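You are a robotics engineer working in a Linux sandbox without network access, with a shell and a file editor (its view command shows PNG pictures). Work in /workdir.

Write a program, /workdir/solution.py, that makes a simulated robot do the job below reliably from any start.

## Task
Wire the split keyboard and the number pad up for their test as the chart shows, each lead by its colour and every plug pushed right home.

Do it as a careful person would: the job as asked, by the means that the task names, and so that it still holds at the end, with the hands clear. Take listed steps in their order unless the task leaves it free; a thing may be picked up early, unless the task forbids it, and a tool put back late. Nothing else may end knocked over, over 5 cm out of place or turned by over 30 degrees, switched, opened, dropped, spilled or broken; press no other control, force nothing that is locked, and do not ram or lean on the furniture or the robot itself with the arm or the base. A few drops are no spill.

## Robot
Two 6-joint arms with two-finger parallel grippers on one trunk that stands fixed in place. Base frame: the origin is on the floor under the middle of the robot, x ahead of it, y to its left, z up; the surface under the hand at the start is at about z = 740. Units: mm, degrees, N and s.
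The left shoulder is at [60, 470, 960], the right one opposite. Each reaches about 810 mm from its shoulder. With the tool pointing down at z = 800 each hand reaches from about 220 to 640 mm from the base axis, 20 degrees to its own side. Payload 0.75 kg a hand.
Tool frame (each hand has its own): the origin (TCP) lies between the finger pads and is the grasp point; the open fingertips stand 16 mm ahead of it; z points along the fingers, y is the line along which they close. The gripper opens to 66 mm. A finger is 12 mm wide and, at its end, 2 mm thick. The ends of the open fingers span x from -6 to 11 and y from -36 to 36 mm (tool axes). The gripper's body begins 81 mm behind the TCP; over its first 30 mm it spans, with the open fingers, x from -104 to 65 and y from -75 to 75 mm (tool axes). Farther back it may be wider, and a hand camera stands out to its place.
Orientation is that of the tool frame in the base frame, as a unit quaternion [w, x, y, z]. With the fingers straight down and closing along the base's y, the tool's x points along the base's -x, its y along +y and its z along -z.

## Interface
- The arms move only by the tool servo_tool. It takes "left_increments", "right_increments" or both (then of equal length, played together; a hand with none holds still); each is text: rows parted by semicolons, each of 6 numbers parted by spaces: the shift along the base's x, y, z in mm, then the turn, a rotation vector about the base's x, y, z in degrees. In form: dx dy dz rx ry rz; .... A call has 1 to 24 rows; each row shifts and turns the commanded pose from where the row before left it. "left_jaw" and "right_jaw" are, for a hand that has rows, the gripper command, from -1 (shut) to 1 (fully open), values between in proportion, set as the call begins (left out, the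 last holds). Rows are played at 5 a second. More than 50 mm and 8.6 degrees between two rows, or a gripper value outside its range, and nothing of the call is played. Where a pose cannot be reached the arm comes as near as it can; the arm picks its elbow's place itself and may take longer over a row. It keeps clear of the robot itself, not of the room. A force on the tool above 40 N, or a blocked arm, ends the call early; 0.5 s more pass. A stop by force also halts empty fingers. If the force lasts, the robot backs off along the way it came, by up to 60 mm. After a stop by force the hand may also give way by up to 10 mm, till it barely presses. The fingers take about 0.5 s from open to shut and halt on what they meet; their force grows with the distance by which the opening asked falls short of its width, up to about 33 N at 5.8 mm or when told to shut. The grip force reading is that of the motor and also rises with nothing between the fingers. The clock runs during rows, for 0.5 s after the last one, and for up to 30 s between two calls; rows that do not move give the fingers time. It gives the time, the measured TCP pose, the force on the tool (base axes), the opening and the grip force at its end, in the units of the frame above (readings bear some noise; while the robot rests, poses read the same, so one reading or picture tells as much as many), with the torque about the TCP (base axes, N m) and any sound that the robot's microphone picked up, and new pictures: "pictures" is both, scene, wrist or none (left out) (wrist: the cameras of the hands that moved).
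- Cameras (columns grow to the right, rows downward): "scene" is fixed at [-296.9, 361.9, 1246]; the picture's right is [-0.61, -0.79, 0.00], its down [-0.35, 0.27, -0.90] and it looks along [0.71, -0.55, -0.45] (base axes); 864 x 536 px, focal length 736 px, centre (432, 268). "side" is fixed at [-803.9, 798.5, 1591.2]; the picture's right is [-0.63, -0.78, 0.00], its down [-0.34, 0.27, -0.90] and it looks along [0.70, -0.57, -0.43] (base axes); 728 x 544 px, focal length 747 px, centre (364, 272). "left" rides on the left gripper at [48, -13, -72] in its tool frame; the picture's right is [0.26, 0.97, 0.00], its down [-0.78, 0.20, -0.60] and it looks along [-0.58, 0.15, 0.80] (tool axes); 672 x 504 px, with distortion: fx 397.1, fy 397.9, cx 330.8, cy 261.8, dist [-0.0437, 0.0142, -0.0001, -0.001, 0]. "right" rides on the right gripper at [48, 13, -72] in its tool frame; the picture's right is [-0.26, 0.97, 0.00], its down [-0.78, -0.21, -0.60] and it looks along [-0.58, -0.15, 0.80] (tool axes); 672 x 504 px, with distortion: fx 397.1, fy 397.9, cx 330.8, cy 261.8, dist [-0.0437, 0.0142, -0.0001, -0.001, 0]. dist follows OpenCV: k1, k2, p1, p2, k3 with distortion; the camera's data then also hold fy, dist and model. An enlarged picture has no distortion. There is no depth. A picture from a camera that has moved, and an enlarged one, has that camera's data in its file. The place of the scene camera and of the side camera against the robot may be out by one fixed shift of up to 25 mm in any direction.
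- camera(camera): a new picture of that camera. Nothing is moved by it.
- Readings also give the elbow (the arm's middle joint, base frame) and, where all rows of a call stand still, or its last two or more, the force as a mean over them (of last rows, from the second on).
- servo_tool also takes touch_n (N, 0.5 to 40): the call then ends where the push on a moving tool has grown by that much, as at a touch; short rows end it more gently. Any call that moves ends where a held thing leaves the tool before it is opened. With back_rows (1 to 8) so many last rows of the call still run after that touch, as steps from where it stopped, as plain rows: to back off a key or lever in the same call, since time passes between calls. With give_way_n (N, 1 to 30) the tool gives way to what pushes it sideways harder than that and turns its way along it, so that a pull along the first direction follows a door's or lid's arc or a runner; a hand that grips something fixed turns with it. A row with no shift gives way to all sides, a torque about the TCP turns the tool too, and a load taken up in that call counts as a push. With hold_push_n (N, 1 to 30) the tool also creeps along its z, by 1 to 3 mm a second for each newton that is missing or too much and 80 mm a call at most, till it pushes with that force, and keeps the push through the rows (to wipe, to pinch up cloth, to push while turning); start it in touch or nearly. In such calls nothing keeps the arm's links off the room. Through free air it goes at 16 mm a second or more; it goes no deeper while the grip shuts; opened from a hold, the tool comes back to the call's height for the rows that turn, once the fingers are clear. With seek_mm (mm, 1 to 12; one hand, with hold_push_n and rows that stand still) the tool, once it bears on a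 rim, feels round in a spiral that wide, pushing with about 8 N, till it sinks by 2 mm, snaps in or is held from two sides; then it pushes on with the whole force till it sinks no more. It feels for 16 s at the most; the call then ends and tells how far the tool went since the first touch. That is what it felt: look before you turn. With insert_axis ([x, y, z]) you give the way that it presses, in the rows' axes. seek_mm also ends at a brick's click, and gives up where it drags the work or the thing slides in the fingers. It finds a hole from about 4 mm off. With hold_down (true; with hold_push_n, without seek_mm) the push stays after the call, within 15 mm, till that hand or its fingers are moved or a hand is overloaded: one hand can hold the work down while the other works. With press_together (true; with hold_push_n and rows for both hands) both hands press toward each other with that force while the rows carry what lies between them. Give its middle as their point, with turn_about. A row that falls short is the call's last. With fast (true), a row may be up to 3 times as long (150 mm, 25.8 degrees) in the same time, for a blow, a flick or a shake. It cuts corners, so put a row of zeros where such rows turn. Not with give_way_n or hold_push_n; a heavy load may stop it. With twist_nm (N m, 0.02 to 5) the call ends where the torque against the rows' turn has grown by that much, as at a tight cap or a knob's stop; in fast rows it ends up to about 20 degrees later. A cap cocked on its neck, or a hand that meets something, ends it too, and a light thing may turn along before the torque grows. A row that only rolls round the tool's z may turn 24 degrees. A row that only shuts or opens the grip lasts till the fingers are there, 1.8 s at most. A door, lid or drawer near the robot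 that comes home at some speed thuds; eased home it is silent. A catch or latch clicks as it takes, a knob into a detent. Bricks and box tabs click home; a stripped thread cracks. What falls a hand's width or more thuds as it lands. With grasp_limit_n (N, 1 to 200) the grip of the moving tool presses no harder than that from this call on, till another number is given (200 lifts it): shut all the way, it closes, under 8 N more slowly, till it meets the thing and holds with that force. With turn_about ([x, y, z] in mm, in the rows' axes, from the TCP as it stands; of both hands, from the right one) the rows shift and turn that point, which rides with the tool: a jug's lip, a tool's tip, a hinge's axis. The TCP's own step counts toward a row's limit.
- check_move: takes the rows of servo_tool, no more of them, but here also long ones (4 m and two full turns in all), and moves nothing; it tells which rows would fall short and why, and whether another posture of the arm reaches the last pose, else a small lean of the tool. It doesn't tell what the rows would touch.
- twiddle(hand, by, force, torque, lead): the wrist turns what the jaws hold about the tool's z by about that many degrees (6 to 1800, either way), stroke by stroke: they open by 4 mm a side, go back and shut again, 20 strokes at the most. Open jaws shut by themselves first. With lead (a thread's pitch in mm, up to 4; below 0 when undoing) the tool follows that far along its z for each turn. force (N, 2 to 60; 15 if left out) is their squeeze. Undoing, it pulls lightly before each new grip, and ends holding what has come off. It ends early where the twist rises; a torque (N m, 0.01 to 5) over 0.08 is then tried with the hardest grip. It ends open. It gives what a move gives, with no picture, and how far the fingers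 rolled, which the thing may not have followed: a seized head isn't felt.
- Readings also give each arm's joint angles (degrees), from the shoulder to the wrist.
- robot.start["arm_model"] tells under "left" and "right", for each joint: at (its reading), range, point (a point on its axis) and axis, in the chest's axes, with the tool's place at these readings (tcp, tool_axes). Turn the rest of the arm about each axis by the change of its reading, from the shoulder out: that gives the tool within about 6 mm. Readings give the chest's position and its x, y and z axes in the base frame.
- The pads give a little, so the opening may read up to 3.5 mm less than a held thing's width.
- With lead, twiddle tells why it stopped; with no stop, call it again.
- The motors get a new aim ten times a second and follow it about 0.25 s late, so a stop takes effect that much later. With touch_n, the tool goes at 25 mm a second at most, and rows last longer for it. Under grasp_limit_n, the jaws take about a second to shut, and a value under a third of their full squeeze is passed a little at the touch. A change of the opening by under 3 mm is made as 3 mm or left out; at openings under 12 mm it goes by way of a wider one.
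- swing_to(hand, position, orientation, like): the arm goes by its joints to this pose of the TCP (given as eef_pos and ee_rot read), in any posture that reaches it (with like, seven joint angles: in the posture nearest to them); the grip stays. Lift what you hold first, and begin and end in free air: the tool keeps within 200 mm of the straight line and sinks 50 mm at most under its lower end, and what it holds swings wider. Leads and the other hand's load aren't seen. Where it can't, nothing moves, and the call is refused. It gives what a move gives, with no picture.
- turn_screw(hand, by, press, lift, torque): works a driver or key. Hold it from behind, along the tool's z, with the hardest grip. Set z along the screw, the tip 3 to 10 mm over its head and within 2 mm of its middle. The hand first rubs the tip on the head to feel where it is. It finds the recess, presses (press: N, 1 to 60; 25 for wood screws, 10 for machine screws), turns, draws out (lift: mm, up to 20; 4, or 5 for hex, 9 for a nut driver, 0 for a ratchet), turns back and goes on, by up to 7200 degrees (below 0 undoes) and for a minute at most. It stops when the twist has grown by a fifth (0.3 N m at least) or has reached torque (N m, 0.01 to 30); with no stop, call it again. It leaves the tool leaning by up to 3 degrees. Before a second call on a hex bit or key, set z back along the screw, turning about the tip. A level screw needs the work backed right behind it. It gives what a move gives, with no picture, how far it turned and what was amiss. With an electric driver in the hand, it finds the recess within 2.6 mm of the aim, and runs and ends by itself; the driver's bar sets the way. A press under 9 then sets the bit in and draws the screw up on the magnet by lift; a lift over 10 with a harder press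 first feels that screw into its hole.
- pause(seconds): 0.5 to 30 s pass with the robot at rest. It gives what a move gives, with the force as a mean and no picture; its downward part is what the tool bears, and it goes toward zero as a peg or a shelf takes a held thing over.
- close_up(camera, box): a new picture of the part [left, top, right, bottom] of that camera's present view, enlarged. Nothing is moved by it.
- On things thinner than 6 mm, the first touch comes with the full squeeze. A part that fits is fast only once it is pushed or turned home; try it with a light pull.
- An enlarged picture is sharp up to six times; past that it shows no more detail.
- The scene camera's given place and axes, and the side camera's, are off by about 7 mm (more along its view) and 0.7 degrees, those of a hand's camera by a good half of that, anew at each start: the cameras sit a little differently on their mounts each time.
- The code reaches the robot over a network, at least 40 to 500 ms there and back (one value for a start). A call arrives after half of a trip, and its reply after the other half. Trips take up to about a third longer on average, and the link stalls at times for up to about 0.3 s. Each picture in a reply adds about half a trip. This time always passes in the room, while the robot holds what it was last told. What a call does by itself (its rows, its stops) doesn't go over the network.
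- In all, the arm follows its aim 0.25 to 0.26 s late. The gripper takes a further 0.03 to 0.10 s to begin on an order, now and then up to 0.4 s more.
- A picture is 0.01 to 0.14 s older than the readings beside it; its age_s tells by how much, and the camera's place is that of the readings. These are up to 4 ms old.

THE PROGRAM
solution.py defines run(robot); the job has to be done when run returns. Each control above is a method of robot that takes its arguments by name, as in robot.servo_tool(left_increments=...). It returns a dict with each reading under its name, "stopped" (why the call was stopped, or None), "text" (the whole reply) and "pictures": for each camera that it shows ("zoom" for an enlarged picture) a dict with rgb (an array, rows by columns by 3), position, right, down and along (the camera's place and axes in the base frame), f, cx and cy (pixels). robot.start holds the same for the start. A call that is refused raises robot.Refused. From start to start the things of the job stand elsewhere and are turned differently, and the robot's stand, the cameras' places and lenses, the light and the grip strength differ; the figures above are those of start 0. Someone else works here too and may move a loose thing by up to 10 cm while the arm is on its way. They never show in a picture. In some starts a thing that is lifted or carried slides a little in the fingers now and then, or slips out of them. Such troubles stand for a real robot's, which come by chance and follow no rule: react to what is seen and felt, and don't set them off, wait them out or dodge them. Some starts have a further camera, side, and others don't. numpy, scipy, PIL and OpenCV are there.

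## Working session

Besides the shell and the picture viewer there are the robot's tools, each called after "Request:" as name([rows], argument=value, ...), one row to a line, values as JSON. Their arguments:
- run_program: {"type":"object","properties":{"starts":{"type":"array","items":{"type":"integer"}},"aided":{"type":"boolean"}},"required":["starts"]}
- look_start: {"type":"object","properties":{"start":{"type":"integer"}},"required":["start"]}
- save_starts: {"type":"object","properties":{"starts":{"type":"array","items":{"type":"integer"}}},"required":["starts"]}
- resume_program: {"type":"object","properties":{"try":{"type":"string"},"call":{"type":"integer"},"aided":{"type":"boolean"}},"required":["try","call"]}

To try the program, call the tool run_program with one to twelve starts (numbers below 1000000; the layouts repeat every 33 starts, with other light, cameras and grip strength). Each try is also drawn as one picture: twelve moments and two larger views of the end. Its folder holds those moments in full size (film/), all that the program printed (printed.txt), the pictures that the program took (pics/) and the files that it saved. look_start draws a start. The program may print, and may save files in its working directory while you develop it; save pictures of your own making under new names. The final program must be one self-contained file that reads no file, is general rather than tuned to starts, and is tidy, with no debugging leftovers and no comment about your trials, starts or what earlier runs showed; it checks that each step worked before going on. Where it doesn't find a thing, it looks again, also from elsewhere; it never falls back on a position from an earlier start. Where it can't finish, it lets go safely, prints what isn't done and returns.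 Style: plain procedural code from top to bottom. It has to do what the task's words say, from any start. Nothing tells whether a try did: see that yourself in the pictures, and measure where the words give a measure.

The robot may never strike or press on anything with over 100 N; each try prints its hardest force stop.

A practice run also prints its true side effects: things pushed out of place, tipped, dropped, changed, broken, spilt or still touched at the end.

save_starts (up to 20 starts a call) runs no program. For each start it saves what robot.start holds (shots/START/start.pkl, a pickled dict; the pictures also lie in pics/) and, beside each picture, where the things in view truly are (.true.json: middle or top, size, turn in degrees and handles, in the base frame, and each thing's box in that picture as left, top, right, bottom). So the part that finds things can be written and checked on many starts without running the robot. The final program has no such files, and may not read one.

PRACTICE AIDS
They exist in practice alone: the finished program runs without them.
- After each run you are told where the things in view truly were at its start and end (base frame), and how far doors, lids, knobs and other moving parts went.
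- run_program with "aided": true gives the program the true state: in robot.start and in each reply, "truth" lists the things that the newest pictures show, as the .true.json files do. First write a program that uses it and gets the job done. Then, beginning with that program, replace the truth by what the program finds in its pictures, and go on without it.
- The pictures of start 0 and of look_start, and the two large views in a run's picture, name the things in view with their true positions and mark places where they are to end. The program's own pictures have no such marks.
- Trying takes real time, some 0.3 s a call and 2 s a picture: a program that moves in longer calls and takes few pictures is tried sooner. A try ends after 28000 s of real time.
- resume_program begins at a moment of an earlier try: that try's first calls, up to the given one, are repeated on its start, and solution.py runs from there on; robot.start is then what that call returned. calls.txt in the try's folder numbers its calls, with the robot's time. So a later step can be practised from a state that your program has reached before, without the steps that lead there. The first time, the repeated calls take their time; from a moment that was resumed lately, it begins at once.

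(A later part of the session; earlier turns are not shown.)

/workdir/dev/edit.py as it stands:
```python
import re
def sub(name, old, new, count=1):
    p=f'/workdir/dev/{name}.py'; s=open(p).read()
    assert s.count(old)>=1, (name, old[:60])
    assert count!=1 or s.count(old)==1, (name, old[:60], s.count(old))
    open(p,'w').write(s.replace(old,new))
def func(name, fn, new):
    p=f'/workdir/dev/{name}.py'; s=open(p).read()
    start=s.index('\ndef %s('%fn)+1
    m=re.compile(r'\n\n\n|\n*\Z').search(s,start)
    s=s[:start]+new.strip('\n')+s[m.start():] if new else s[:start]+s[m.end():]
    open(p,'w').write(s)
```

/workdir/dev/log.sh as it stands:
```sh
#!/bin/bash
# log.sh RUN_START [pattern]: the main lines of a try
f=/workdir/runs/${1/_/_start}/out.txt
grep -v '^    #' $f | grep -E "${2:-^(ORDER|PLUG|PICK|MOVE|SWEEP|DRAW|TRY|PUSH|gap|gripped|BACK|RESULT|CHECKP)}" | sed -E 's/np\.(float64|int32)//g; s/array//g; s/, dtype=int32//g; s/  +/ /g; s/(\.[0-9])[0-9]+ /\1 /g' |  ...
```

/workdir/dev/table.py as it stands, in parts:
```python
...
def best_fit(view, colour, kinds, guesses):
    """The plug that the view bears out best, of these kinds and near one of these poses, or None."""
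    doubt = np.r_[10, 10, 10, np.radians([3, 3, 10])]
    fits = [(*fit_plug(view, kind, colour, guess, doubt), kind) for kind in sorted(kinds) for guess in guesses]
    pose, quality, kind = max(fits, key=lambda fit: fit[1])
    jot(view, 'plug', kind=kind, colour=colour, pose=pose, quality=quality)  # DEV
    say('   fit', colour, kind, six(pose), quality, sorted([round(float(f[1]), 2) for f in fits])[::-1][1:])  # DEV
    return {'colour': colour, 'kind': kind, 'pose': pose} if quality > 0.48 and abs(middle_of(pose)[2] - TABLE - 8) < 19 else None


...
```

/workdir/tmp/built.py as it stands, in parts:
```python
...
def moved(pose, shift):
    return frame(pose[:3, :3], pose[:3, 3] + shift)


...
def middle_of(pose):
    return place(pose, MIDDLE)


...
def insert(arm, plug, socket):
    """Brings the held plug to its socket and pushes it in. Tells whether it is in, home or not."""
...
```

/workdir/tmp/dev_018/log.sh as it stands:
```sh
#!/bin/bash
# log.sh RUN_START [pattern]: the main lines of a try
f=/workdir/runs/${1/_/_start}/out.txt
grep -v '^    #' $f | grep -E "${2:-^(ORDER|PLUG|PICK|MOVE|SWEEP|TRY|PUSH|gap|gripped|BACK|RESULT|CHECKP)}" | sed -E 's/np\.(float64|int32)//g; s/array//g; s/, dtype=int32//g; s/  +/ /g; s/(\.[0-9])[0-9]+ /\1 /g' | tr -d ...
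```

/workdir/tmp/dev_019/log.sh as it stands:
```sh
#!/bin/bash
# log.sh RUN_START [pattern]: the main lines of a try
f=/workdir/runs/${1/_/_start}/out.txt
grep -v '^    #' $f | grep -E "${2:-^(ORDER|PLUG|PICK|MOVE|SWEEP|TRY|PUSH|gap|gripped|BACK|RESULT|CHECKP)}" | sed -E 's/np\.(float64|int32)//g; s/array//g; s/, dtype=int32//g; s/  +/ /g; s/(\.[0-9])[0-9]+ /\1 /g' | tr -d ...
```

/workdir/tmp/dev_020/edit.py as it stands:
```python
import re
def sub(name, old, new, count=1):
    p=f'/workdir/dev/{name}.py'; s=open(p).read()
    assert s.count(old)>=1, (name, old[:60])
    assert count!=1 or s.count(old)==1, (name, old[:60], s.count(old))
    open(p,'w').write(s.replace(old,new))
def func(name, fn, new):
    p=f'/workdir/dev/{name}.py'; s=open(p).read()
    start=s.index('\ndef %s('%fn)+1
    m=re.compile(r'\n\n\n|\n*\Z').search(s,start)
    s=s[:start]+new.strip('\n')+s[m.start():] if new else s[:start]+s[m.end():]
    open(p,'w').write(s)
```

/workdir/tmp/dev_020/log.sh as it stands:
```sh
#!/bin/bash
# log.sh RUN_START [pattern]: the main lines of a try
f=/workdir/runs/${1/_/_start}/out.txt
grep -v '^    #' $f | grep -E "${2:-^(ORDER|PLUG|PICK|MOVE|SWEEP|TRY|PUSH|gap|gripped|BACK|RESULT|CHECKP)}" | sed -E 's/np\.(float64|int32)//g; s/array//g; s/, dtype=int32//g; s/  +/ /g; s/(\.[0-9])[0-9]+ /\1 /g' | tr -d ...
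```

```bash
cd /workdir; for s in 021_start0 021_start5 021_start19 021_start1; do echo == $s; grep -B3 '^down ' runs/$s/out.txt | grep -v 'down on' | grep -E '^down|#' | awk '{print}' | grep -B1 '^down \[' | grep -v '^--' | sed -E 's/  +/ /g' | cut -c1-170 | head -40; done; cat dev/picks.py
```

```text
== 021_start0
 #126 r 9 at [ 291.73 -579.97 757.25] aim [ 3.57 -1.03 1.15] F [-1. 3. 7.] w 25.30 stopped in row 9 (right hand): the force on the tool passed its limit at 44 N (the read
down [-1.84 1.04 -3.83 -0.25 -0.99 0.12]
 #165 r 8 at [ 296.02 -269.35 756.76] aim [ 2.02 3.73 -4.06] F [ -8. -10. 26.] w 26.10 t205/194
down [-1.34 -1.42 -2.33 0.28 -0.5 0.28]
 #203 l 8 at [396.66 208.52 756.87] aim [12.67 1.57 -6.92] F [-8. 7. 10.] w 24.50 t253/242
down [ 0.18 0.32 0.5 -0.09 0.29 0.41]
 #221 l 7 at [377.47 223.02 756.76] aim [10.47 -0.04 -9.79] F [-5. 2. 13.] w 23.00 t280/266
down [-0.07 1.26 0.04 -0.3 -0.27 0.31]
 #267 l 8 at [413.78 -42.18 754.52] aim [ 8.93 -2.24 -1.93] F [-7. 12. 8.] w 23.80 t338/318
down [-0.31 0.22 0.53 0.05 0.11 -0.04]
 #305 r 7 at [ 267.61 -320.35 756.99] aim [-0.46 4.35 -3.55] F [-4. -2. 20.] w 28.50 t389/366
down [-1.21 -0.41 -0.09 0.13 -0.52 0.04]
 #345 r 7 at [269.34 146.99 756.3 ] aim [-1.95 9.73 8.65] F [ -5. -15. 8.] w 28.00 t441/413
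down [-1.2 -1.7 -1.99 0.19 -0.07 0.12]
 #383 r 7 at [ 404.33 -452.19 755.1 ] aim [-1. 0.5 0.09] F [-3. -1. 12.] w 27.40 t491/470
down [ 0.04 -0.07 1.03 0.33 0.21 -0.48]
 #402 r 8 at [ 389.87 -494.06 756.89] aim [-3.15 3.01 -1. ] F [-2. 0. 14.] w 27.80 t521/493
down [-0.42 0.71 0.65 -0.49 -0.27 0.11]
 #446 r 9 at [ 406.24 -201.81 756.31] aim [3.26 6.88 6. ] F [-7. -5. 6.] w 27.80 t574/540
down [-1.03 -0.85 1.17 0.38 -0.42 0.09]
 #466 r 7 at [ 311.44 -264.31 756.68] aim [-0.88 4.25 0.95] F [-3. -2. 9.] w 24.30 t605/569
down [ 1.33 -0.05 2.56 -0.14 -0.32 0.18]
 #511 r 7 at [341.97 -74.69 756.12] aim [-0.48 8.93 5.52] F [-5. -7. 6.] w 18.70 t659/632
down [ 1.78 1.59 -1.29 -0.04 0.6 0.06]
 #531 r 10 at [ 366.75 -175.22 756.57] aim [ 0.1 10.17 2.79] F [-6. -7. 8.] w 29.30 t692/667
down [-0.08 0.02 0.49 -0.17 -0.28 0.08]
 #577 r 8 at [297.72 52.23 756.25] aim [-1.6 7.78 2.16] F [-2. -5. 10.] w 28.30 t750/731
down [-1.62 -0.75 -2.21 0.09 -0.32 0.04]
== 021_start5
 #137 r 8 at [ 336.4 -176.98 757.34] aim [ 1.75 2.36 -3.36] F [-4. -7. 6.] w 28.10 t212/176
down [ 1.9 -0.04 2.32 -0.03 0.33 0.32]
 #156 r 8 at [ 325.73 -150.47 759.1 ] aim [ 0.45 -4.36 -5.03] F [0. 1. 8.] w 27.80 t248/203
down [ 0.21 0.31 2.12 0.18 -0.17 -0.35]
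 #180 r 7 at [ 350.99 -150.52 759.16] aim [ 4.79 -1.36 -2.57] F [-6. -6. 11.] w 27.60 t288/239
down [ 0.18 -0.58 1.51 -0.39 0.01 0.37]
 #222 r 7 at [ 340.71 -434.57 758.42] aim [ 5.73 -1.28 -3.43] F [-8. -3. 11.] w 27.60 t350/294
down [-0.22 0.19 2.03 0.1 -0.02 0.3 ]
 #265 r 7 at [ 253.39 -539.7 758.1 ] aim [ 4.83 -3.16 -9.67] F [-10. 7. 37.] w 25.50 t414/351
down [-2.09 -0.36 -2.03 -0.37 -0.76 0.26]
 #284 r 7 at [ 294.53 -509.69 758.47] aim [-1.03 -1.81 -0.07] F [-2. 0. 4.] w 21.30 stopped in row 7 (right hand): the force on the tool passed its limit at 58 N (the rea
down [-1.22 -2.74 -2.94 0.35 -0.71 0.78]
 #325 r 8 at [ 288.41 -207.58 759.02] aim [-1.19 -3.53 -9.59] F [-5. -6. 21.] w 23.90 t513/429
down [-0.72 -0.48 -1.71 -0.21 -0.65 -0.03]
 #365 l 7 at [368.16 246.22 755.74] aim [ 3.97 -5.4 -10.35] F [ 1. 1. 10.] w 17.70 t573/484
down [-0.16 -0.19 0.53 -0.35 -0.18 -0.16]
 #384 l 7 at [338.79 246.93 757.18] aim [ 4.97 -3.7 -12.82] F [-3. -0. 12.] w 23.10 t608/506
down [-0.19 1.3 0.4 -0.13 -0.21 0.32]
 #422 l 10 at [314.63 -37.96 755.55] aim [ 3.05 -11.23 -1.6 ] F [-5. 11. 9.] w 23.40 t665/551
down [ 0.5 0.3 -0.63 0.15 0.11 0.11]
 #463 r 10 at [278.07 -87.25 758.41] aim [ 0.6 3.16 -0.89] F [ -4. -10. 6.] w 28.60 t730/604
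down [ 1.24 1.55 0.03 -0.34 0.37 0.16]
 #509 r 11 at [236.95 75.14 763.69] aim [ 0.2 -2.76 -5.05] F [-3. -7. 8.] w 14.60 t804/667
down [-2.79 0.82 -1.25 -0.03 -0.59 -0.18]
 #529 r 9 at [281.23 71.46 758.81] aim [-1.16 6.61 3.04] F [ -6. -14. 8.] w 28.10 t844/708
down [-0.6 -1. -0.65 0.08 -0.07 -0.17]
 #579 r 10 at [ 263.04 -179.46 757.17] aim [-2.16 -1.15 -5.46] F [-2. -5. 12.] w 28.90 t923/780
down [-1.35 1.79 0.73 -0.16 0.19 0.11]
 #597 r 9 at [ 277.25 -201.07 758.27] aim [ 4.84 0.21 -1.6 ] F [-5. -6. 7.] w 29.10 t956/808
down [ 0.09 -0.3 0.45 -0.04 0.26 0.37]
 #638 l 10 at [258.71 210.58 758.44] aim [ -1.37 -4.67 -14.03] F [-1. 5. 14.] w 27.60 t1021/867
down [-1.37 -2.26 -0.22 0.15 0.06 -0.38]
 #656 l 8 at [282.28 221.26 756.85] aim [ 2.09 -2.58 -14.03] F [-0. -2. 15.] w 27.30 t1056/894
down [-0.16 -0.21 0.25 0.17 0.23 0.25]
== 021_start19
 #129 r 8 at [ 437.24 -425.51 760.4 ] aim [ 7.69 -3. -4.03] F [-14. -1. 14.] w 28.70 t159/155
down [ 0.23 1.77 1.58 -0.29 0.19 -0.18]
 #148 r 7 at [ 358.74 -402.92 758.11] aim [ 6.87 -1.48 -5.72] F [-9. -2. 12.] w 26.90 t191/179
down [ 0.57 3.17 1.02 0.23 0.2 -0.29]
 #189 r 7 at [ 406.68 -160.64 758.08] aim [ 5.6 -0.39 -3.55] F [-3. -1. 3.] w 27.50 t241/230
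down [-1.16 0.58 1.2 0.02 -0.33 -0.22]
 #230 r 7 at [ 262.04 -548.71 759.74] aim [ -1.68 -4.13 -13.79] F [-4. 3. 35.] w 23.50 t291/279
down [-1.28 0.01 -2.79 -0.28 -0.72 0.57]
 #248 r 7 at [ 369.96 -537.36 757.82] aim [ 5.88 -3.48 -10.89] F [-14. 5. 28.] w 24.70 t321/301
down [-1.55 -0.77 -2.46 0.17 -0.73 0.1 ]
 #290 r 8 at [ 343.97 -213.09 757.69] aim [ 2.92 -1.25 -11.83] F [-8. -8. 22.] w 26.20 t372/349
down [-0.45 -0.7 -2.01 0.24 -0.41 -0.07]
 #327 l 7 at [445.07 291.85 759.75] aim [ 5.88 -6.18 -8.84] F [-12. 4. 12.] w 24.70 t417/393
down [ 0.81 -1.81 0.49 -0.2 -0.05 -0.16]
 #346 l 9 at [355.97 267.6 759.63] aim [ -9.51 -6.79 -14.04] F [0. 0. 6.] w 23.80 t448/415
down [ 1.15 -1.19 0.06 0.24 0.49 -0.07]
 #388 l 9 at [442.46 -8.08 761.12] aim [ -9.97 -8.49 -11.86] F [ 2. -3. 10.] w 24.00 t502/468
down [-2.01 0.37 0.49 -0.15 -0.65 0.02]
 #427 r 11 at [357.31 -31.25 755.72] aim [ 8.33 -1.77 -4.59] F [ -9. -11. 8.] w 28.90 t551/511
down [-1.96 -0.25 0.59 0. -0.18 -0.13]
 #447 r 8 at [338.14 -79.72 757.31] aim [ 9.33 -1.28 -3.03] F [ -7. -12. 7.] w 29.10 t584/533
down [ 0.98 0.11 -0.09 -0.06 0.34 -0.03]
 #496 r 8 at [356.22 125.05 757.36] aim [ 7.87 -3.05 -3.88] F [ -8. -12. 7.] w 28.10 t644/584
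down [-1.83 -4.51 -0.2 0.31 -0.19 0.26]
 #513 r 14 at [351.1 22. 756.94] aim [ 0.44 -2.92 -7.25] F [ 1. -1. 6.] w 27.90 t675/624
down [-0.25 0.45 -0.58 0.19 -0.52 -0.1 ]
 #553 r 8 at [ 302.18 -180.65 757.57] aim [ 3.47 -7.32 -11.07] F [-0. -1. 11.] w 28.70 t725/677
down [ 1.22 1.3 -0.28 -0.27 0.28 0.18]
 #655 l 10 at [291.29 206.54 759.58] aim [ -8.95 -9.34 -18.85] F [-5. 7. 17.] w 27.70 t843/801
down [-1.41 -1.42 -0.93 -0.3 -0.07 -0.55]
 #851 l 7 at [324.54 166.98 759.72] aim [ -9.07 -11.76 -16.13] F [-5. 9. 11.] w 27.50 t1086/1071
down [-0.39 -0.19 -0.09 -0.06 -0.15 -0.05]
== 021_start1
 #134 r 7 at [ 254.31 -426.24 760.66] aim [-13.42 2.92 -16.49] F [ 0. 2. 35.] w 24.00 t173/163
down [-2.41 1.7 -3.51 -0.43 -0.1 0.76]
 #152 r 7 at [ 276.23 -440.22 759.69] aim [-8.73 -0.18 -1.99] F [-0. 3. 6.] w 25.50 stopped in row 7 (right hand): the force on the tool passed its limit at 48 N (the rea
down [-3.33 -0.44 -3.29 -0.26 -0.91 0.43]
 #164 r 7 at [ 266.66 -417.57 759.6 ] aim [-8.76 -0.43 -1.9 ] F [-1. 3. 6.] w 19.40 stopped in row 7 (right hand): the force on the tool passed its limit at 43 N (the rea
down [-2.48 0.47 -2.5 -0.24 -0.65 0.41]
 #182 r 7 at [ 291.1 -459.76 759.58] aim [-8.6 0.16 -2.18] F [-2. 3. 6.] w 25.70 stopped in row 7 (right hand): the force on the tool passed its limit at 43 N (the readin
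down [-1.97 -2.14 -2.71 0.35 -0.72 0.35]
 #229 r 8 at [ 274.6 -229.94 763.05] aim [-0.02 2.57 -7.52] F [-10. -14. 29.] w 19.60 t310/280
down [-1.58 -1.62 -4.29 0.29 -0.27 0.09]
 #425 l 12 at [394.22 22.95 761.58] aim [ -4.35 0.9 -22.77] F [-3. 5. 8.] w 18.90 t592/487
down [-0.78 -0.42 0.6 0.07 -0.52 0.07]
 #444 l 11 at [373.34 43.14 762.37] aim [ 4.82 -1.4 -18.55] F [-9. 12. 11.] w 24.40 t625/510
down [-0.35 -0.45 0.38 0.2 -0.18 0.2 ]
 #485 l 9 at [301.77 131.59 763.24] aim [ 0.12 -4.17 -24.22] F [-6. 12. 14.] w 28.20 t678/555
down [-1.22 -0.93 -1.4 -0.19 -0.27 -0.09]
 #528 r 10 at [ 277.48 -349.49 760. ] aim [-13.46 -5.34 -10.71] F [-2. -1. 22.] w 29.00 t737/609
down [ 0.58 -0.33 -0.26 -0.42 0.31 -0.19]
 #565 r 9 at [ 420.13 -434.32 762.27] aim [-4.4 1.13 -6.42] F [-9. -2. 13.] w 28.60 t785/653
down [ 0.25 -0.14 0.86 -0.2 -0.16 0.09]
 #585 r 9 at [ 401.16 -447.57 760.13] aim [-9.77 -0.95 -6.58] F [-2. -0. 10.] w 27.70 t816/683
down [ 0.35 0.3 1.55 -0.08 -0.35 0.21]
 #628 r 9 at [ 397.05 -150.65 760.27] aim [-12.74 0.23 -4.69] F [1. 2. 8.] w 27.50 t870/745
down [ 0.13 -0.86 0.6 0.16 -0.13 0.05]
 #648 r 9 at [ 374.1 -135.51 760.9 ] aim [-6.21 -2.85 -3.62] F [-2. -1. 6.] w 27.50 t901/772
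down [-0.43 0.72 1.83 0.05 -0.08 -0.09]
 #668 r 8 at [ 378.55 -128.24 760.85] aim [-4.98 -4.14 -4.75] F [-2. -1. 8.] w 27.70 t934/801
down [-1.18 1.07 1.82 -0.03 -0.3 0.02]
 #688 r 10 at [ 366.59 -128.86 760.84] aim [-5.56 -5.51 -7.17] F [-5. -4. 10.] w 27.50 t967/838
down [-0.54 0.91 1.54 0.02 -0.3 -0.17]
 #708 r 7 at [ 371.17 -127.62 760.69] aim [ 0.14 0.19 -1.08] F [-9. -7. 8.] w 28.20 t998/865
down [-0.52 -0.44 2.02 0.1 -0.05 -0.16]
 #728 r 10 at [ 380.25 -124.98 760.93] aim [-2.45 -5.63 -3.87] F [1. 1. 6.] w 27.50 t1031/893
down [-1.39 -0.46 1.97 -0.1 -0.54 0.21]
 #748 r 10 at [ 376.39 -128.84 761. ] aim [-2.14 -6.42 -3.26] F [-1. -1. 5.] w 27.50 t1063/922
down [ 1.35 0.24 1.64 0.08 -0.01 -0.46]
 #768 r 11 at [ 382.68 -125.83 761.25] aim [-3.62 -7.07 -2.94] F [1. 1. 8.] w 27.50 t1097/951
down [ 0.06 -0.33 1.39 0.23 -0.36 -0.5 ]
 #788 r 11 at [ 381.67 -126.94 760.96] aim [-1.6 -7.53 -2.07] F [2. 2. 6.] w 27.50 t1129/984
down [-1.36 0.81 2.06 0.05 -0.28 -0.39]
import sys,re
for run in sys.argv[1:]:
    L=open(f'/workdir/runs/{run.replace("_","_start")}/out.txt').read().split('\n'); n=0
    for l in L:
        m=re.match(r'    #(\d+)',l)
        if m: n=int(m.group(1)); last=l
        if l.startswith('PLUG'): plug=' '.join(l.split()[1:4]).rstrip(' [')[:12]
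        if l.startswith('PICK'): pick=l.split()[1][0]+str([round(float(x)) for x in re.findall(r': (-?[\d.]+)',l)][:4]+[round(float(l.split()[-1][:-1]))]); n0=n; down=''
        if l.startswith('   fit'): fit=l
        if l.startswith('down ['): down=[round(float(x),1) for x in l[6:-1].split()][:3]; F=re.search(r'F \[.*?\]',last).group(); z=re.search(r'at \[(.*?)\]',last).group(1).split()[2]
        if l.startswith('gripped') and ('False' in l or len(sys.argv)==2):
            v=re.search(r'\[(.*?)\] ([\d.]+)',fit); p=[round(float(x),1) for x in v.group(1).split()]
            print(run,n0,plug,pick,'plug',p,v.group(2),'down',down,'z',z,re.sub(r' +',' ',F),l.split()[1:3])
```

```bash
cd /workdir/dev; python - <<'E'
from edit import *
sub('table', """    jot(view, 'plug', kind=kind, colour=colour, pose=pose, quality=quality)  # DEV
    say('   fit'""", """    if colour == 'black':  # its rim shines, so it looks smaller and farther than it is
        pose = moved(pose, 0.026 * (view['pose'][:3, 3] - middle_of(pose)))
    jot(view, 'plug', kind=kind, colour=colour, pose=pose, quality=quality)  # DEV
    say('   fit'""")
E
cd ..; python -c "
import sys; sys.path.insert(0,'dev'); import job; print('ok')"
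```

```text
ok
```

Request:
run_program(starts=[1,19,16,3,31,15], aided=true)

```text
start 1: the program ran to its end; ended at 960 s after 752 calls; force stops 1, the hardest at 40 N; side effects: none; picture: runs/022_start1/film.png
truly, at the start (base frame, mm): red test lead middle [460.0, 142.0, 743.0]; red small jack plug middle [467.0, 296.0, 745.0], turned -3.0 degrees; red small jack plug middle [455.0, -12.0, 745.0], turned 178.0 degrees; blue test lead middle [285.0, -109.0, 742.0]; blue narrow usb plug middle [295.0, 131.0, 744.0], turned -2.0 degrees; blue wide usb plug middle [276.0, -350.0, 745.0], turned 178.0 degrees; yellow test lead middle [323.0, 27.0, 743.0]; yellow narrow usb plug middle [323.0, 193.0, 744.0], turned 0.0 degrees; yellow wide usb plug middle [322.0, -139.0, 745.0], turned 180.0 degrees; white test lead middle [406.0, -274.0, 743.0]; white large jack plug middle [393.0, -107.0, 747.0], turned 5.0 degrees; white large jack plug middle [421.0, -440.0, 747.0], turned -175.0 degrees; black test lead middle [249.0, -243.0, 743.0]; black power plug middle [250.0, -67.0, 746.0], turned 0.0 degrees; black power plug middle [249.0, -420.0, 746.0], turned 180.0 degrees; left keyboard half middle [522.0, 75.0, 786.0], turned 90.0 degrees
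truly, at the end (base frame, mm): red test lead middle [366.0, 140.0, 764.0]; red small jack plug middle [441.0, 184.0, 778.0], turned -90.0 degrees; red small jack plug middle [459.0, 110.0, 780.0], turned -90.0 degrees; blue test lead middle [356.0, -56.0, 759.0]; blue narrow usb plug middle [455.0, 40.0, 780.0], turned -90.0 degrees; blue wide usb plug middle [456.0, -206.0, 780.0], turned -90.0 degrees; yellow test lead middle [368.0, -119.0, 762.0]; yellow narrow usb plug middle [455.0, -74.0, 780.0], turned -90.0 degrees; yellow wide usb plug middle [455.0, -158.0, 780.0], turned -90.0 degrees; white test lead middle [378.0, -330.0, 766.0]; white large jack plug middle [466.0, -254.0, 780.0], turned -90.0 degrees; white large jack plug middle [466.0, -397.0, 780.0], turned -90.0 degrees; black test lead middle [373.0, -401.0, 767.0]; black power plug middle [456.0, -302.0, 780.0], turned -89.0 degrees; black power plug middle [456.0, -496.0, 780.0], turned -92.0 degrees; right keyboard half middle [505.0, 218.0, 785.0], turned 90.0 degrees

start 19: the program ran to its end; ended at 974 s after 749 calls; force stops 1, the hardest at 41 N; side effects: none; picture: runs/022_start19/film.png
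truly, at the start (base frame, mm): red test lead middle [439.0, 130.0, 743.0]; red small jack plug middle [441.0, 284.0, 745.0], turned -1.0 degrees; red small jack plug middle [438.0, -24.0, 745.0], turned 180.0 degrees; blue test lead middle [292.0, 52.0, 742.0]; blue narrow usb plug middle [280.0, 292.0, 744.0], turned 3.0 degrees; blue wide usb plug middle [303.0, -189.0, 745.0], turned -177.0 degrees; yellow test lead middle [375.0, 132.0, 743.0]; yellow narrow usb plug middle [387.0, 297.0, 744.0], turned -4.0 degrees; yellow wide usb plug middle [362.0, -34.0, 745.0], turned 176.0 degrees; white test lead middle [438.0, -275.0, 743.0]; white large jack plug middle [441.0, -108.0, 747.0], turned -1.0 degrees; white large jack plug middle [438.0, -442.0, 747.0], turned 180.0 degrees; black test lead middle [303.0, -387.0, 743.0]; black power plug middle [349.0, -217.0, 746.0], turned -15.0 degrees; black power plug middle [257.0, -558.0, 746.0], turned 165.0 degrees; left keyboard half middle [522.0, 75.0, 786.0], turned 90.0 degrees
truly, at the end (base frame, mm): red test lead middle [374.0, 141.0, 769.0]; red small jack plug middle [459.0, 177.0, 780.0], turned -90.0 degrees; red small jack plug middle [459.0, 110.0, 780.0], turned -90.0 degrees; blue test lead middle [343.0, -83.0, 758.0]; blue narrow usb plug middle [455.0, 40.0, 780.0], turned -90.0 degrees; blue wide usb plug middle [455.0, -206.0, 780.0], turned -90.0 degrees; yellow test lead middle [368.0, -111.0, 763.0]; yellow narrow usb plug middle [455.0, -58.0, 780.0], turned -91.0 degrees; yellow wide usb plug middle [455.0, -158.0, 780.0], turned -90.0 degrees; white test lead middle [382.0, -319.0, 762.0]; white large jack plug middle [466.0, -254.0, 780.0], turned -90.0 degrees; white large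 jack plug middle [466.0, -397.0, 780.0], turned -90.0 degrees; black test lead middle [375.0, -404.0, 763.0]; black power plug middle [456.0, -302.0, 780.0], turned -90.0 degrees; black power plug middle [456.0, -497.0, 780.0], turned -90.0 degrees; right keyboard half middle [523.0, 212.0, 786.0], turned 90.0 degrees

start 16: the program ran to its end; ended at 1297 s after 993 calls; force stops 0; side effects: none; picture: runs/022_start16/film.png
truly, at the start (base frame, mm): red test lead middle [428.0, 132.0, 743.0]; red small jack plug middle [458.0, 284.0, 745.0], turned -11.0 degrees; red small jack plug middle [401.0, -19.0, 745.0], turned 169.0 degrees; blue test lead middle [269.0, 28.0, 742.0]; blue narrow usb plug middle [274.0, 269.0, 744.0], turned -1.0 degrees; blue wide usb plug middle [263.0, -213.0, 745.0], turned 179.0 degrees; yellow test lead middle [358.0, -75.0, 743.0]; yellow narrow usb plug middle [305.0, 81.0, 744.0], turned 19.0 degrees; yellow wide usb plug middle [411.0, -233.0, 745.0], turned -161.0 degrees; white test lead middle [431.0, -291.0, 743.0]; white large jack plug middle [427.0, -124.0, 747.0], turned 2.0 degrees; white large jack plug middle [437.0, -457.0, 747.0], turned -178.0 degrees; black test lead middle [348.0, -380.0, 743.0]; black power plug middle [306.0, -208.0, 746.0], turned 14.0 degrees; black power plug middle [391.0, -552.0, 746.0], turned -166.0 degrees; left keyboard half middle [498.0, 76.0, 785.0], turned 95.0 degrees
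truly, at the end (base frame, mm): red test lead middle [393.0, 135.0, 771.0]; red small jack plug middle [458.0, 192.0, 780.0], turned 91.0 degrees; red small jack plug middle [441.0, 110.0, 778.0], turned -89.0 degrees; blue test lead middle [354.0, -90.0, 756.0]; blue narrow usb plug middle [437.0, 41.0, 777.0], turned -90.0 degrees; blue wide usb plug middle [455.0, -206.0, 780.0], turned -90.0 degrees; yellow test lead middle [396.0, -123.0, 769.0]; yellow narrow usb plug middle [455.0, -65.0, 780.0], turned -90.0 degrees; yellow wide usb plug middle [455.0, -158.0, 780.0], turned -90.0 degrees; white test lead middle [411.0, -316.0, 763.0]; white large jack plug middle [466.0, -254.0, 780.0], turned -89.0 degrees; white large jack plug middle [466.0, -397.0, 780.0], turned -90.0 degrees; black test lead middle [374.0, -403.0, 766.0]; black power plug middle [456.0, -302.0, 780.0], turned -89.0 degrees; black power plug middle [456.0, -497.0, 780.0], turned -91.0 degrees; right keyboard half middle [522.0, 228.0, 786.0], turned 91.0 degrees

start 3: the program ran to its end; ended at 861 s after 695 calls; force stops 0; side effects: none; picture: runs/022_start3/film.png
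truly, at the start (base frame, mm): red test lead middle [435.0, 42.0, 743.0]; red small jack plug middle [461.0, 194.0, 745.0], turned -9.0 degrees; red small jack plug middle [411.0, -110.0, 745.0], turned 171.0 degrees; blue test lead middle [385.0, -169.0, 743.0]; blue narrow usb plug middle [353.0, 70.0, 744.0], turned 8.0 degrees; blue wide usb plug middle [417.0, -408.0, 745.0], turned -172.0 degrees; yellow test lead middle [298.0, 115.0, 743.0]; yellow narrow usb plug middle [305.0, 280.0, 744.0], turned -3.0 degrees; yellow wide usb plug middle [289.0, -52.0, 745.0], turned 177.0 degrees; white test lead middle [403.0, -386.0, 743.0]; white large jack plug middle [435.0, -222.0, 747.0], turned -11.0 degrees; white large jack plug middle [373.0, -550.0, 747.0], turned 169.0 degrees; black test lead middle [335.0, -283.0, 743.0]; black power plug middle [360.0, -109.0, 746.0], turned -8.0 degrees; black power plug middle [311.0, -459.0, 746.0], turned 172.0 degrees; left keyboard half middle [522.0, 75.0, 786.0], turned 90.0 degrees
truly, at the end (base frame, mm): red test lead middle [377.0, 153.0, 767.0]; red small jack plug middle [459.0, 180.0, 780.0], turned -90.0 degrees; red small jack plug middle [459.0, 110.0, 780.0], turned -88.0 degrees; blue test lead middle [392.0, -39.0, 763.0]; blue narrow usb plug middle [455.0, 40.0, 780.0], turned -90.0 degrees; blue wide usb plug middle [455.0, -206.0, 780.0], turned -90.0 degrees; yellow test lead middle [368.0, -114.0, 770.0]; yellow narrow usb plug middle [455.0, -67.0, 780.0], turned -90.0 degrees; yellow wide usb plug middle [453.0, -157.0, 780.0], turned -94.0 degrees; white test lead middle [424.0, -316.0, 761.0]; white large jack plug middle [466.0, -254.0, 780.0], turned -90.0 degrees; white large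 jack plug middle [466.0, -397.0, 780.0], turned -90.0 degrees; black test lead middle [373.0, -403.0, 766.0]; black power plug middle [455.0, -302.0, 780.0], turned -89.0 degrees; black power plug middle [456.0, -497.0, 780.0], turned -90.0 degrees; right keyboard half middle [522.0, 216.0, 786.0], turned 91.0 degrees

start 31: the program ran to its end; ended at 1369 s after 855 calls; force stops 0; side effects: none; picture: runs/022_start31/film.png
truly, at the start (base frame, mm): red test lead middle [475.0, 42.0, 743.0]; red small jack plug middle [438.0, 191.0, 745.0], turned 14.0 degrees; red small jack plug middle [513.0, -108.0, 745.0], turned -166.0 degrees; blue test lead middle [325.0, -117.0, 742.0]; blue narrow usb plug middle [335.0, 123.0, 744.0], turned -2.0 degrees; blue wide usb plug middle [316.0, -359.0, 745.0], turned 178.0 degrees; yellow test lead middle [458.0, -67.0, 743.0]; yellow narrow usb plug middle [453.0, 98.0, 744.0], turned 2.0 degrees; yellow wide usb plug middle [464.0, -234.0, 745.0], turned -178.0 degrees; white test lead middle [445.0, -375.0, 743.0]; white large jack plug middle [425.0, -209.0, 747.0], turned 7.0 degrees; white large jack plug middle [467.0, -541.0, 747.0], turned -173.0 degrees; black test lead middle [366.0, -351.0, 743.0]; black power plug middle [336.0, -177.0, 746.0], turned 10.0 degrees; black power plug middle [397.0, -525.0, 746.0], turned -170.0 degrees; left keyboard half middle [545.0, 25.0, 785.0], turned 92.0 degrees
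truly, at the end (base frame, mm): red test lead middle [478.0, 118.0, 768.0]; red small jack plug middle [509.0, 130.0, 780.0], turned -89.0 degrees; red small jack plug middle [491.0, 60.0, 778.0], turned -89.0 degrees; blue test lead middle [422.0, -108.0, 787.0]; blue narrow usb plug middle [487.0, -10.0, 777.0], turned 90.0 degrees; blue wide usb plug middle [505.0, -256.0, 780.0], turned -90.0 degrees; yellow test lead middle [418.0, -162.0, 763.0]; yellow narrow usb plug middle [505.0, -111.0, 780.0], turned -90.0 degrees; yellow wide usb plug middle [505.0, -208.0, 780.0], turned -90.0 degrees; white test lead middle [436.0, -365.0, 760.0]; white large jack plug middle [516.0, -304.0, 780.0], turned -90.0 degrees; white large jack plug middle [516.0, -447.0, 780.0], turned -91.0 degrees; black test lead middle [424.0, -453.0, 766.0]; black power plug middle [505.0, -352.0, 780.0], turned -89.0 degrees; black power plug middle [506.0, -547.0, 780.0], turned -90.0 degrees; right keyboard half middle [572.0, 166.0, 786.0], turned 91.0 degrees

start 15: the program ran to its end; ended at 996 s after 647 calls; force stops 0; side effects: none; picture: runs/022_start15/film.png
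truly, at the start (base frame, mm): red test lead middle [433.0, 145.0, 743.0]; red small jack plug middle [458.0, 297.0, 745.0], turned -9.0 degrees; red small jack plug middle [410.0, -8.0, 745.0], turned 171.0 degrees; blue test lead middle [278.0, 63.0, 742.0]; blue narrow usb plug middle [259.0, 303.0, 744.0], turned 4.0 degrees; blue wide usb plug middle [296.0, -178.0, 745.0], turned -176.0 degrees; yellow test lead middle [315.0, 85.0, 743.0]; yellow narrow usb plug middle [309.0, 250.0, 744.0], turned 2.0 degrees; yellow wide usb plug middle [322.0, -82.0, 745.0], turned -178.0 degrees; white test lead middle [402.0, -313.0, 743.0]; white large jack plug middle [371.0, -149.0, 747.0], turned 11.0 degrees; white large jack plug middle [434.0, -477.0, 747.0], turned -169.0 degrees; black test lead middle [413.0, -411.0, 744.0]; black power plug middle [409.0, -235.0, 746.0], turned 2.0 degrees; black power plug middle [417.0, -587.0, 746.0], turned -179.0 degrees; left keyboard half middle [517.0, 81.0, 786.0], turned 93.0 degrees
truly, at the end (base frame, mm): red test lead middle [367.0, 146.0, 766.0]; red small jack plug middle [441.0, 191.0, 778.0], turned 25.0 degrees; red small jack plug middle [459.0, 117.0, 780.0], turned -90.0 degrees; blue test lead middle [344.0, -81.0, 758.0]; blue narrow usb plug middle [455.0, 47.0, 780.0], turned -90.0 degrees; blue wide usb plug middle [455.0, -206.0, 780.0], turned -90.0 degrees; yellow test lead middle [368.0, -115.0, 763.0]; yellow narrow usb plug middle [455.0, -65.0, 780.0], turned -90.0 degrees; yellow wide usb plug middle [455.0, -158.0, 780.0], turned -90.0 degrees; white test lead middle [382.0, -333.0, 760.0]; white large jack plug middle [466.0, -254.0, 780.0], turned -90.0 degrees; white large jack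 plug middle [466.0, -397.0, 780.0], turned -90.0 degrees; black test lead middle [375.0, -406.0, 766.0]; black power plug middle [456.0, -302.0, 780.0], turned -90.0 degrees; black power plug middle [456.0, -497.0, 780.0], turned -90.0 degrees; right keyboard half middle [505.0, 226.0, 785.0], turned 90.0 degrees
```

```bash
cd /workdir; for s in 1 19 16 3 31 15; do cat runs/022_start$s/printed.txt | head -5; done; dev/log.sh 022_3
```

```text
ORDER [(black, supply, None), (black, tester, None), (white, tester, -89), (white, microphone, None), (yellow, tester, None), (yellow, number pad, Non
CHECKPOINT 121 black supply
PLUG black power [ 313.3 -473.4 749.8 -6.7 13.6 -96.53] supply room 157.98
PICK right {17.0, 20.0, 0.0, 0.0, 11.9, 24.9, 0.0, 0.0}
gripped 10.4 True [-12.4 -1.1 17.1 -9.3 15.6 2.06]
TRY power supply right 20 home True [9.7 0.2 0.75]
gap power [ 2.1 0.0 -0.8 -1.0 -4.3 0.47] 0.7 [(0.73, ([ 1.6, 0.1, -0.4])), (0.75, ([ 2.2, 0. , -0.9])), (0.71, ([ 2.5, -0.1, -1.9]))]
RESULT black supply True
CHECKPOINT 160 black tester
PLUG black power [ 342.4 -194.2 749.2 -7.0 -5.3 90.66] tester room 130.50
PICK right {17.0, 20.0, 0.0, 0.0, 11.9, 24.9, 0.0, 0.0}
gripped 10.4 True [-14.9 -1.3 17.1 -6.2 16.2 0.68]
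TRY power tester right 20 home True [9.5 0.6 1.09]
gap power [ 1.4 0. 0.1 -1.1 -1.1 1.2 ] 0.7 [(0.76, ([1.4, 0. , 0.2])), (0.75, ([1.5, 0. , 0.1])), (0.76, ([1.4, 0. , 0.1]))]
RESULT black tester True
CHECKPOINT 201 white tester
PLUG white large jack [ 440.4 -219.7 750.8 3.1 0.2 79.54] tester room 35.16
MOVE to [ 342.5 -237.6 750.4 0. 0. 79.59]
PICK right {17.0, -10.0, -8.0, 0.0, 14.8, 27.8, 0.0, 0.0}
gripped 13.7 True [-13.6 -1.2 8.9 10.1 -8.4 1.27]
DRAW [ 427.7 -232.2 822.63] [387.7 -93.6 822.72] -89.07
PLUG white large jack [ 337.0 -233.7 750.2 -2.4 1.6 73.68] tester room 139.92
PICK right {17.0, 20.0, 0.0, 0.0, 14.8, 27.8, 0.0, 0.0}
gripped 13.7 True [-14.9 -0.5 16.9 -3.9 24.8 1.28]
TRY large jack tester right 20 home True [31.1 1.2 0.78]
gap large jack [-0.0 0.0 0.8 0.1 1.2 -0.29] 0.7 [(0.7, ([0.2, 0.1, 0.7])), (0.7, ([0.1, 0.1, 0.7])), (0.7, ([-0. , 0.1, 0.8]))]
RESULT white tester True
CHECKPOINT 265 white microphone
PLUG white large jack [ 397.2 -417.7 751.1 -3.0 -2.0 -88.89] microphone room 76.13
MOVE to [ 394.9 -441.2 750.3 0. 0. -45. ]
PICK right {39.0, 5.0, 0.0, 0.0, 5.5, 15.8, -1.4, 3.2}
gripped 5.0 True [-35.2 3.0 12.2 -0.8 6.3 0.09]
PLUG white large jack [ 384.7 -453.7 749.7 1.8 -0.4 -60.38] microphone room 95.29
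PICK right {17.0, 20.0, 0.0, 0.0, 14.8, 27.8, 0.0, 0.0}
gripped 13.7 True [-11.5 -0.6 15.0 3.6 21.0 -0.08]
TRY large jack microphone right 20 home True [30.6 0.4 1.18]
gap large jack [0.0 0.0 0.4 0.3 0.5 0.15] 0.6 [(0.69, ([0.2, 0. , 0.3])), (0.69, ([0.1, 0. , 0.4])), (0.69, ([0.1, 0.1, 0.4]))]
RESULT white microphone True
CHECKPOINT 325 yellow tester
PLUG yellow wide usb [295.0 -68.9 745.1 -0.2 -0.7 -92.7 ] tester room 177.40
PICK right {17.0, 20.0, 0.0, 0.0, 16.0, 29.0, 0.0, 0.0}
gripped 14.8 True [-12.8 -0.0 22.9 0.0 20.5 0.52]
TRY wide usb tester right 20 home True [9.4 0.6 0.62]
gap wide usb [ 1.1 -0.4 -0.9 -1.5 0.3 -0.49] 0.7 [(0.79, ([ 1. , -0.4, -0.8])), (0.79, ([ 1.1, -0.4, -1. ])), (0.68, ([-0.7, -0.8, -4.6]))]
RESULT yellow tester True
CHECKPOINT 364 yellow number pad
PLUG yellow narrow usb [308.1 119.5 745.1 0.0 -2.6 100.81] number pad room 161.62
PICK right {17.0, 20.0, 0.0, 0.0, 15.0, 28.0, 0.0, 0.0}
gripped 13.7 True [-13.8 -0.8 21.2 -1.9 17.4 0.45]
TRY narrow usb number pad right 20 home True [6.5 0.3 0.38]
gap narrow usb [ 0.7 -0.3 -0.3 -1.5 -0.4 -0.35] 0.8 [(0.86, ([ 0.7, -0.4, -0.3])), (0.86, ([ 0.7, -0.4, -0.3])), (0.75, ([-0.1, -0.6, -2.9]))]
RESULT yellow number pad True
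CHECKPOINT 412 blue left half
PLUG blue narrow usb [352.9 86.9 744.4 0.6 -1.1 97.72] left half room 117.57
PICK left {17.0, 25.0, 0.0, 0.0, 15.0, 28.0, 0.0, 0.0}
gripped 13.7 True [-13.1 4.5 27. -0.0 24.2 -0.56]
DRAW [355.7 68.6 821.07] [358.3 278.7 828.09] 288.37
TRY narrow usb left half left 25 home True [ 7.9 1.1 -0.45]
gap narrow usb [ 2.5 0.6 -1.7 0.8 -2.8 0.33] 0.7 [(0.78, ([ 1.3, 0.5, -0.7])), (0.79, ([ 2. , 0.6, -1.3])), (0.79, ([ 2.5, 0.7, -1.8]))]
RESULT blue left half True
CHECKPOINT 456 blue tester
PLUG blue wide usb [ 423.5 -203.4 745.1 0.2 -0.1 -78.03] tester room 52.44
MOVE to [ 357.9 -225.0 745.1 0. 0. -78.03]
PICK right {47.0, 20.0, 8.0, 0.0, 5.5, 11.5, 0.0, 10.5}
gripped 0.0 False [-37.0 -3.5 36.0 -7.9 19.0 1.24]
PLUG blue wide usb [ 431.6 -202.5 744.8 -1.1 0.4 -76.67] tester room 44.64
SWEEP right 40 -1 behind 90 room 62.1 length 25
PLUG blue wide usb [ 433.4 -202.7 744.7 -1.4 0.2 -70.15] tester room 44.37
MOVE to [ 374.7 -244.5 744.6 0. 0. -70.16]
PICK right {47.0, 20.0, 15.0, 0.0, 5.5, 11.5, 0.0, 10.5}
gripped 0.0 False [-38.9 -3.4 35.8 -15.3 22.6 2.12]
PLUG blue wide usb [ 431.4 -203.6 744.9 -0.1 0.2 -79.17] tester room 44.26
SWEEP right 40 -1 behind 90 room 58.5 length 25
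PLUG blue wide usb [ 423.6 -196.5 745.3 1.6 -2.1 -58.99] tester room 56.66
MOVE to [ 392.2 -243.3 745.1 0. 0. -58.98]
PICK right {24.0, 20.0, 8.0, 0.0, 16.0, 29.0, 0.0, 0.0}
gripped 14.8 True [-17.9 2.8 24.8 -6.9 20.2 1.37]
PLUG blue wide usb [ 388.2 -244.1 744.9 0.5 -1.6 -64.24] tester room 90.93
PICK right {17.0, 20.0, 0.0, 0.0, 16.0, 29.0, 0.0, 0.0}
gripped 14.8 True [-12.2 0.0 18.5 -1.0 19.5 0.54]
TRY wide usb tester right 20 home True [9.1 0.4 1.14]
gap wide usb [ 1.0 -0.3 -0.8 -1.2 -0.1 -0.57] 0.8 [(0.84, ([ 0.9, -0.3, -0.7])), (0.84, ([ 1. , -0.3, -0.8])), (0.7, ([-0.6, -0.6, -3.8]))]
RESULT blue tester True
CHECKPOINT 561 red right half
PLUG red small jack [431.3 213.5 745.6 -0.6 0.8 79.66] right half room 42.98
MOVE to [387.5 222.4 745.9 0. 0. 79.66]
PICK left {17.0, 20.0, -8.0, 0.0, 10.9, 23.9, 0.0, 0.0}
gripped 9.7 True [-11.4 -1.1 19.8 8.0 20.4 -1.47]
DRAW [417.3 196.9 828.13] [387.2 415.6 831.54] 423.97
PLUG red small jack [403.0 216.3 745.3 -4.5 1.9 45.23] right half room 78.68
PICK left {17.0, 20.0, 0.0, 0.0, 10.9, 23.9, 0.0, 0.0}
gripped 9.7 True [-14.1 1.2 17.7 -5.0 22.2 0.33]
TRY small jack right half left 20 home True [14.4 2.2 0.43]
gap small jack [ 0.4 -0.1 0.3 0.0 -0.0 0.14] 0.8 [(0.79, ([ 0.6, -0.1, 0.2])), (0.8, ([ 0.5, -0.1, 0.3])), (0.79, ([ 0.4, -0.1, 0.4]))]
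RESULT red right half True
CHECKPOINT 621 red left half
PLUG red small jack [392.1 114.9 745.0 -2.8 0.0 -66.27] left half room 85.85
PICK left {17.0, 20.0, 0.0, 0.0, 10.9, 23.9, 0.0, 0.0}
gripped 9.7 True [-13.4 -0.1 18.0 -0.7 18.9 0.49]
TRY small jack left half left 20 home True [13.4 0.7 0.25]
gap small jack [ 0.8 0.0 -0.0 -0.0 -0.7 0.51] 0.8 [(0.8, ([ 0.8, 0. , -0. ])), (0.8, ([ 0.8, 0. , -0.1])), (0.8, ([ 0.9, 0. , -0.1]))]
RESULT red left half True
CHECKPOINT 659 black supply
gap power [ 2.1 -0.0 -1.0 -0.8 -3.8 0.37] 0.7 [(0.74, ([ 1.5, 0. , -0.5])), (0.77, ([ 2.1, -0. , -1.1])), (0.72, ([ 2.4, -0.1, -2.2]))]
RESULT black supply True
CHECKPOINT 663 black tester
gap power [ 1.5 -0.0 0.0 -0.4 -2.4 1.07] 0.7 [(0.74, ([ 1.4, -0. , 0.2])), (0.74, ([ 1.6, -0. , 0.1])), (0.7, ([ 1.7, -0.1, -0.9]))]
RESULT black tester True
CHECKPOINT 666 white tester
gap large jack [-0.2 0.0 0.8 0.0 1.6 -0.26] 0.7 [(0.72, ([0.1, 0.1, 0.6])), (0.72, ([0. , 0.1, 0.6])), (0.73, ([-0.1, 0.1, 0.7]))]
RESULT white tester True
CHECKPOINT 669 white microphone
gap large jack [ 0.0 0.2 0.3 0.3 0.2 -0.35] 0.7 [(0.69, ([0.1, 0.2, 0.3])), (0.69, ([0.1, 0.2, 0.3])), (0.7, ([0. , 0.2, 0.3]))]
RESULT white microphone True
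CHECKPOINT 672 yellow tester
gap wide usb [-1.8 0.3 -0.7 -0.0 -0.4 -4.35] 0.8 [(0.81, ([-2. , 0.3, -0.6])), (0.81, ([-1.9, 0.3, -0.7])), (0.81, ([-1.9, 0.3, -0.8]))]
RESULT yellow tester True
CHECKPOINT 675 yellow number pad
gap narrow usb [ 0.7 -0.4 -0.3 -1.5 -1.2 -0.36] 0.8 [(0.84, ([ 0.6, -0.4, -0.2])), (0.84, ([ 0.7, -0.4, -0.3])), (0.74, ([-0.2, -0.6, -2.8]))]
RESULT yellow number pad True
CHECKPOINT 678 blue left half
gap narrow usb [ 1.9 0.5 -1.3 1.1 -1.7 0.61] 0.8 [(0.86, ([ 1.3, 0.5, -0.8])), (0.87, ([ 1.8, 0.5, -1.2])), (0.88, ([ 2. , 0.5, -1.4]))]
RESULT blue left half True
CHECKPOINT 682 blue tester
gap wide usb [ 0.9 -0.2 -0.7 -1. -0.2 -0.58] 0.8 [(0.85, ([ 0.8, -0.3, -0.6])), (0.85, ([ 0.9, -0.3, -0.8])), (0.7, ([-0.6, -0.5, -3.9]))]
RESULT blue tester True
CHECKPOINT 686 red right half
gap small jack [ 0.3 -0.1 0.4 0.1 0.1 -0.01] 0.8 [(0.79, ([ 0.6, -0.1, 0.2])), (0.79, ([ 0.5, -0.1, 0.3])), (0.79, ([ 0.5, -0.1, 0.4]))]
RESULT red right half True
CHECKPOINT 690 red left half
gap small jack [ 0.8 0.0 -0.1 0.2 -0.7 0.43] 0.8 [(0.8, ([ 0.7, 0. , -0. ])), (0.8, ([ 0.8, 0. , -0.1])), (0.8, ([ 0.8, 0. , -0.1]))]
RESULT red left half True
```

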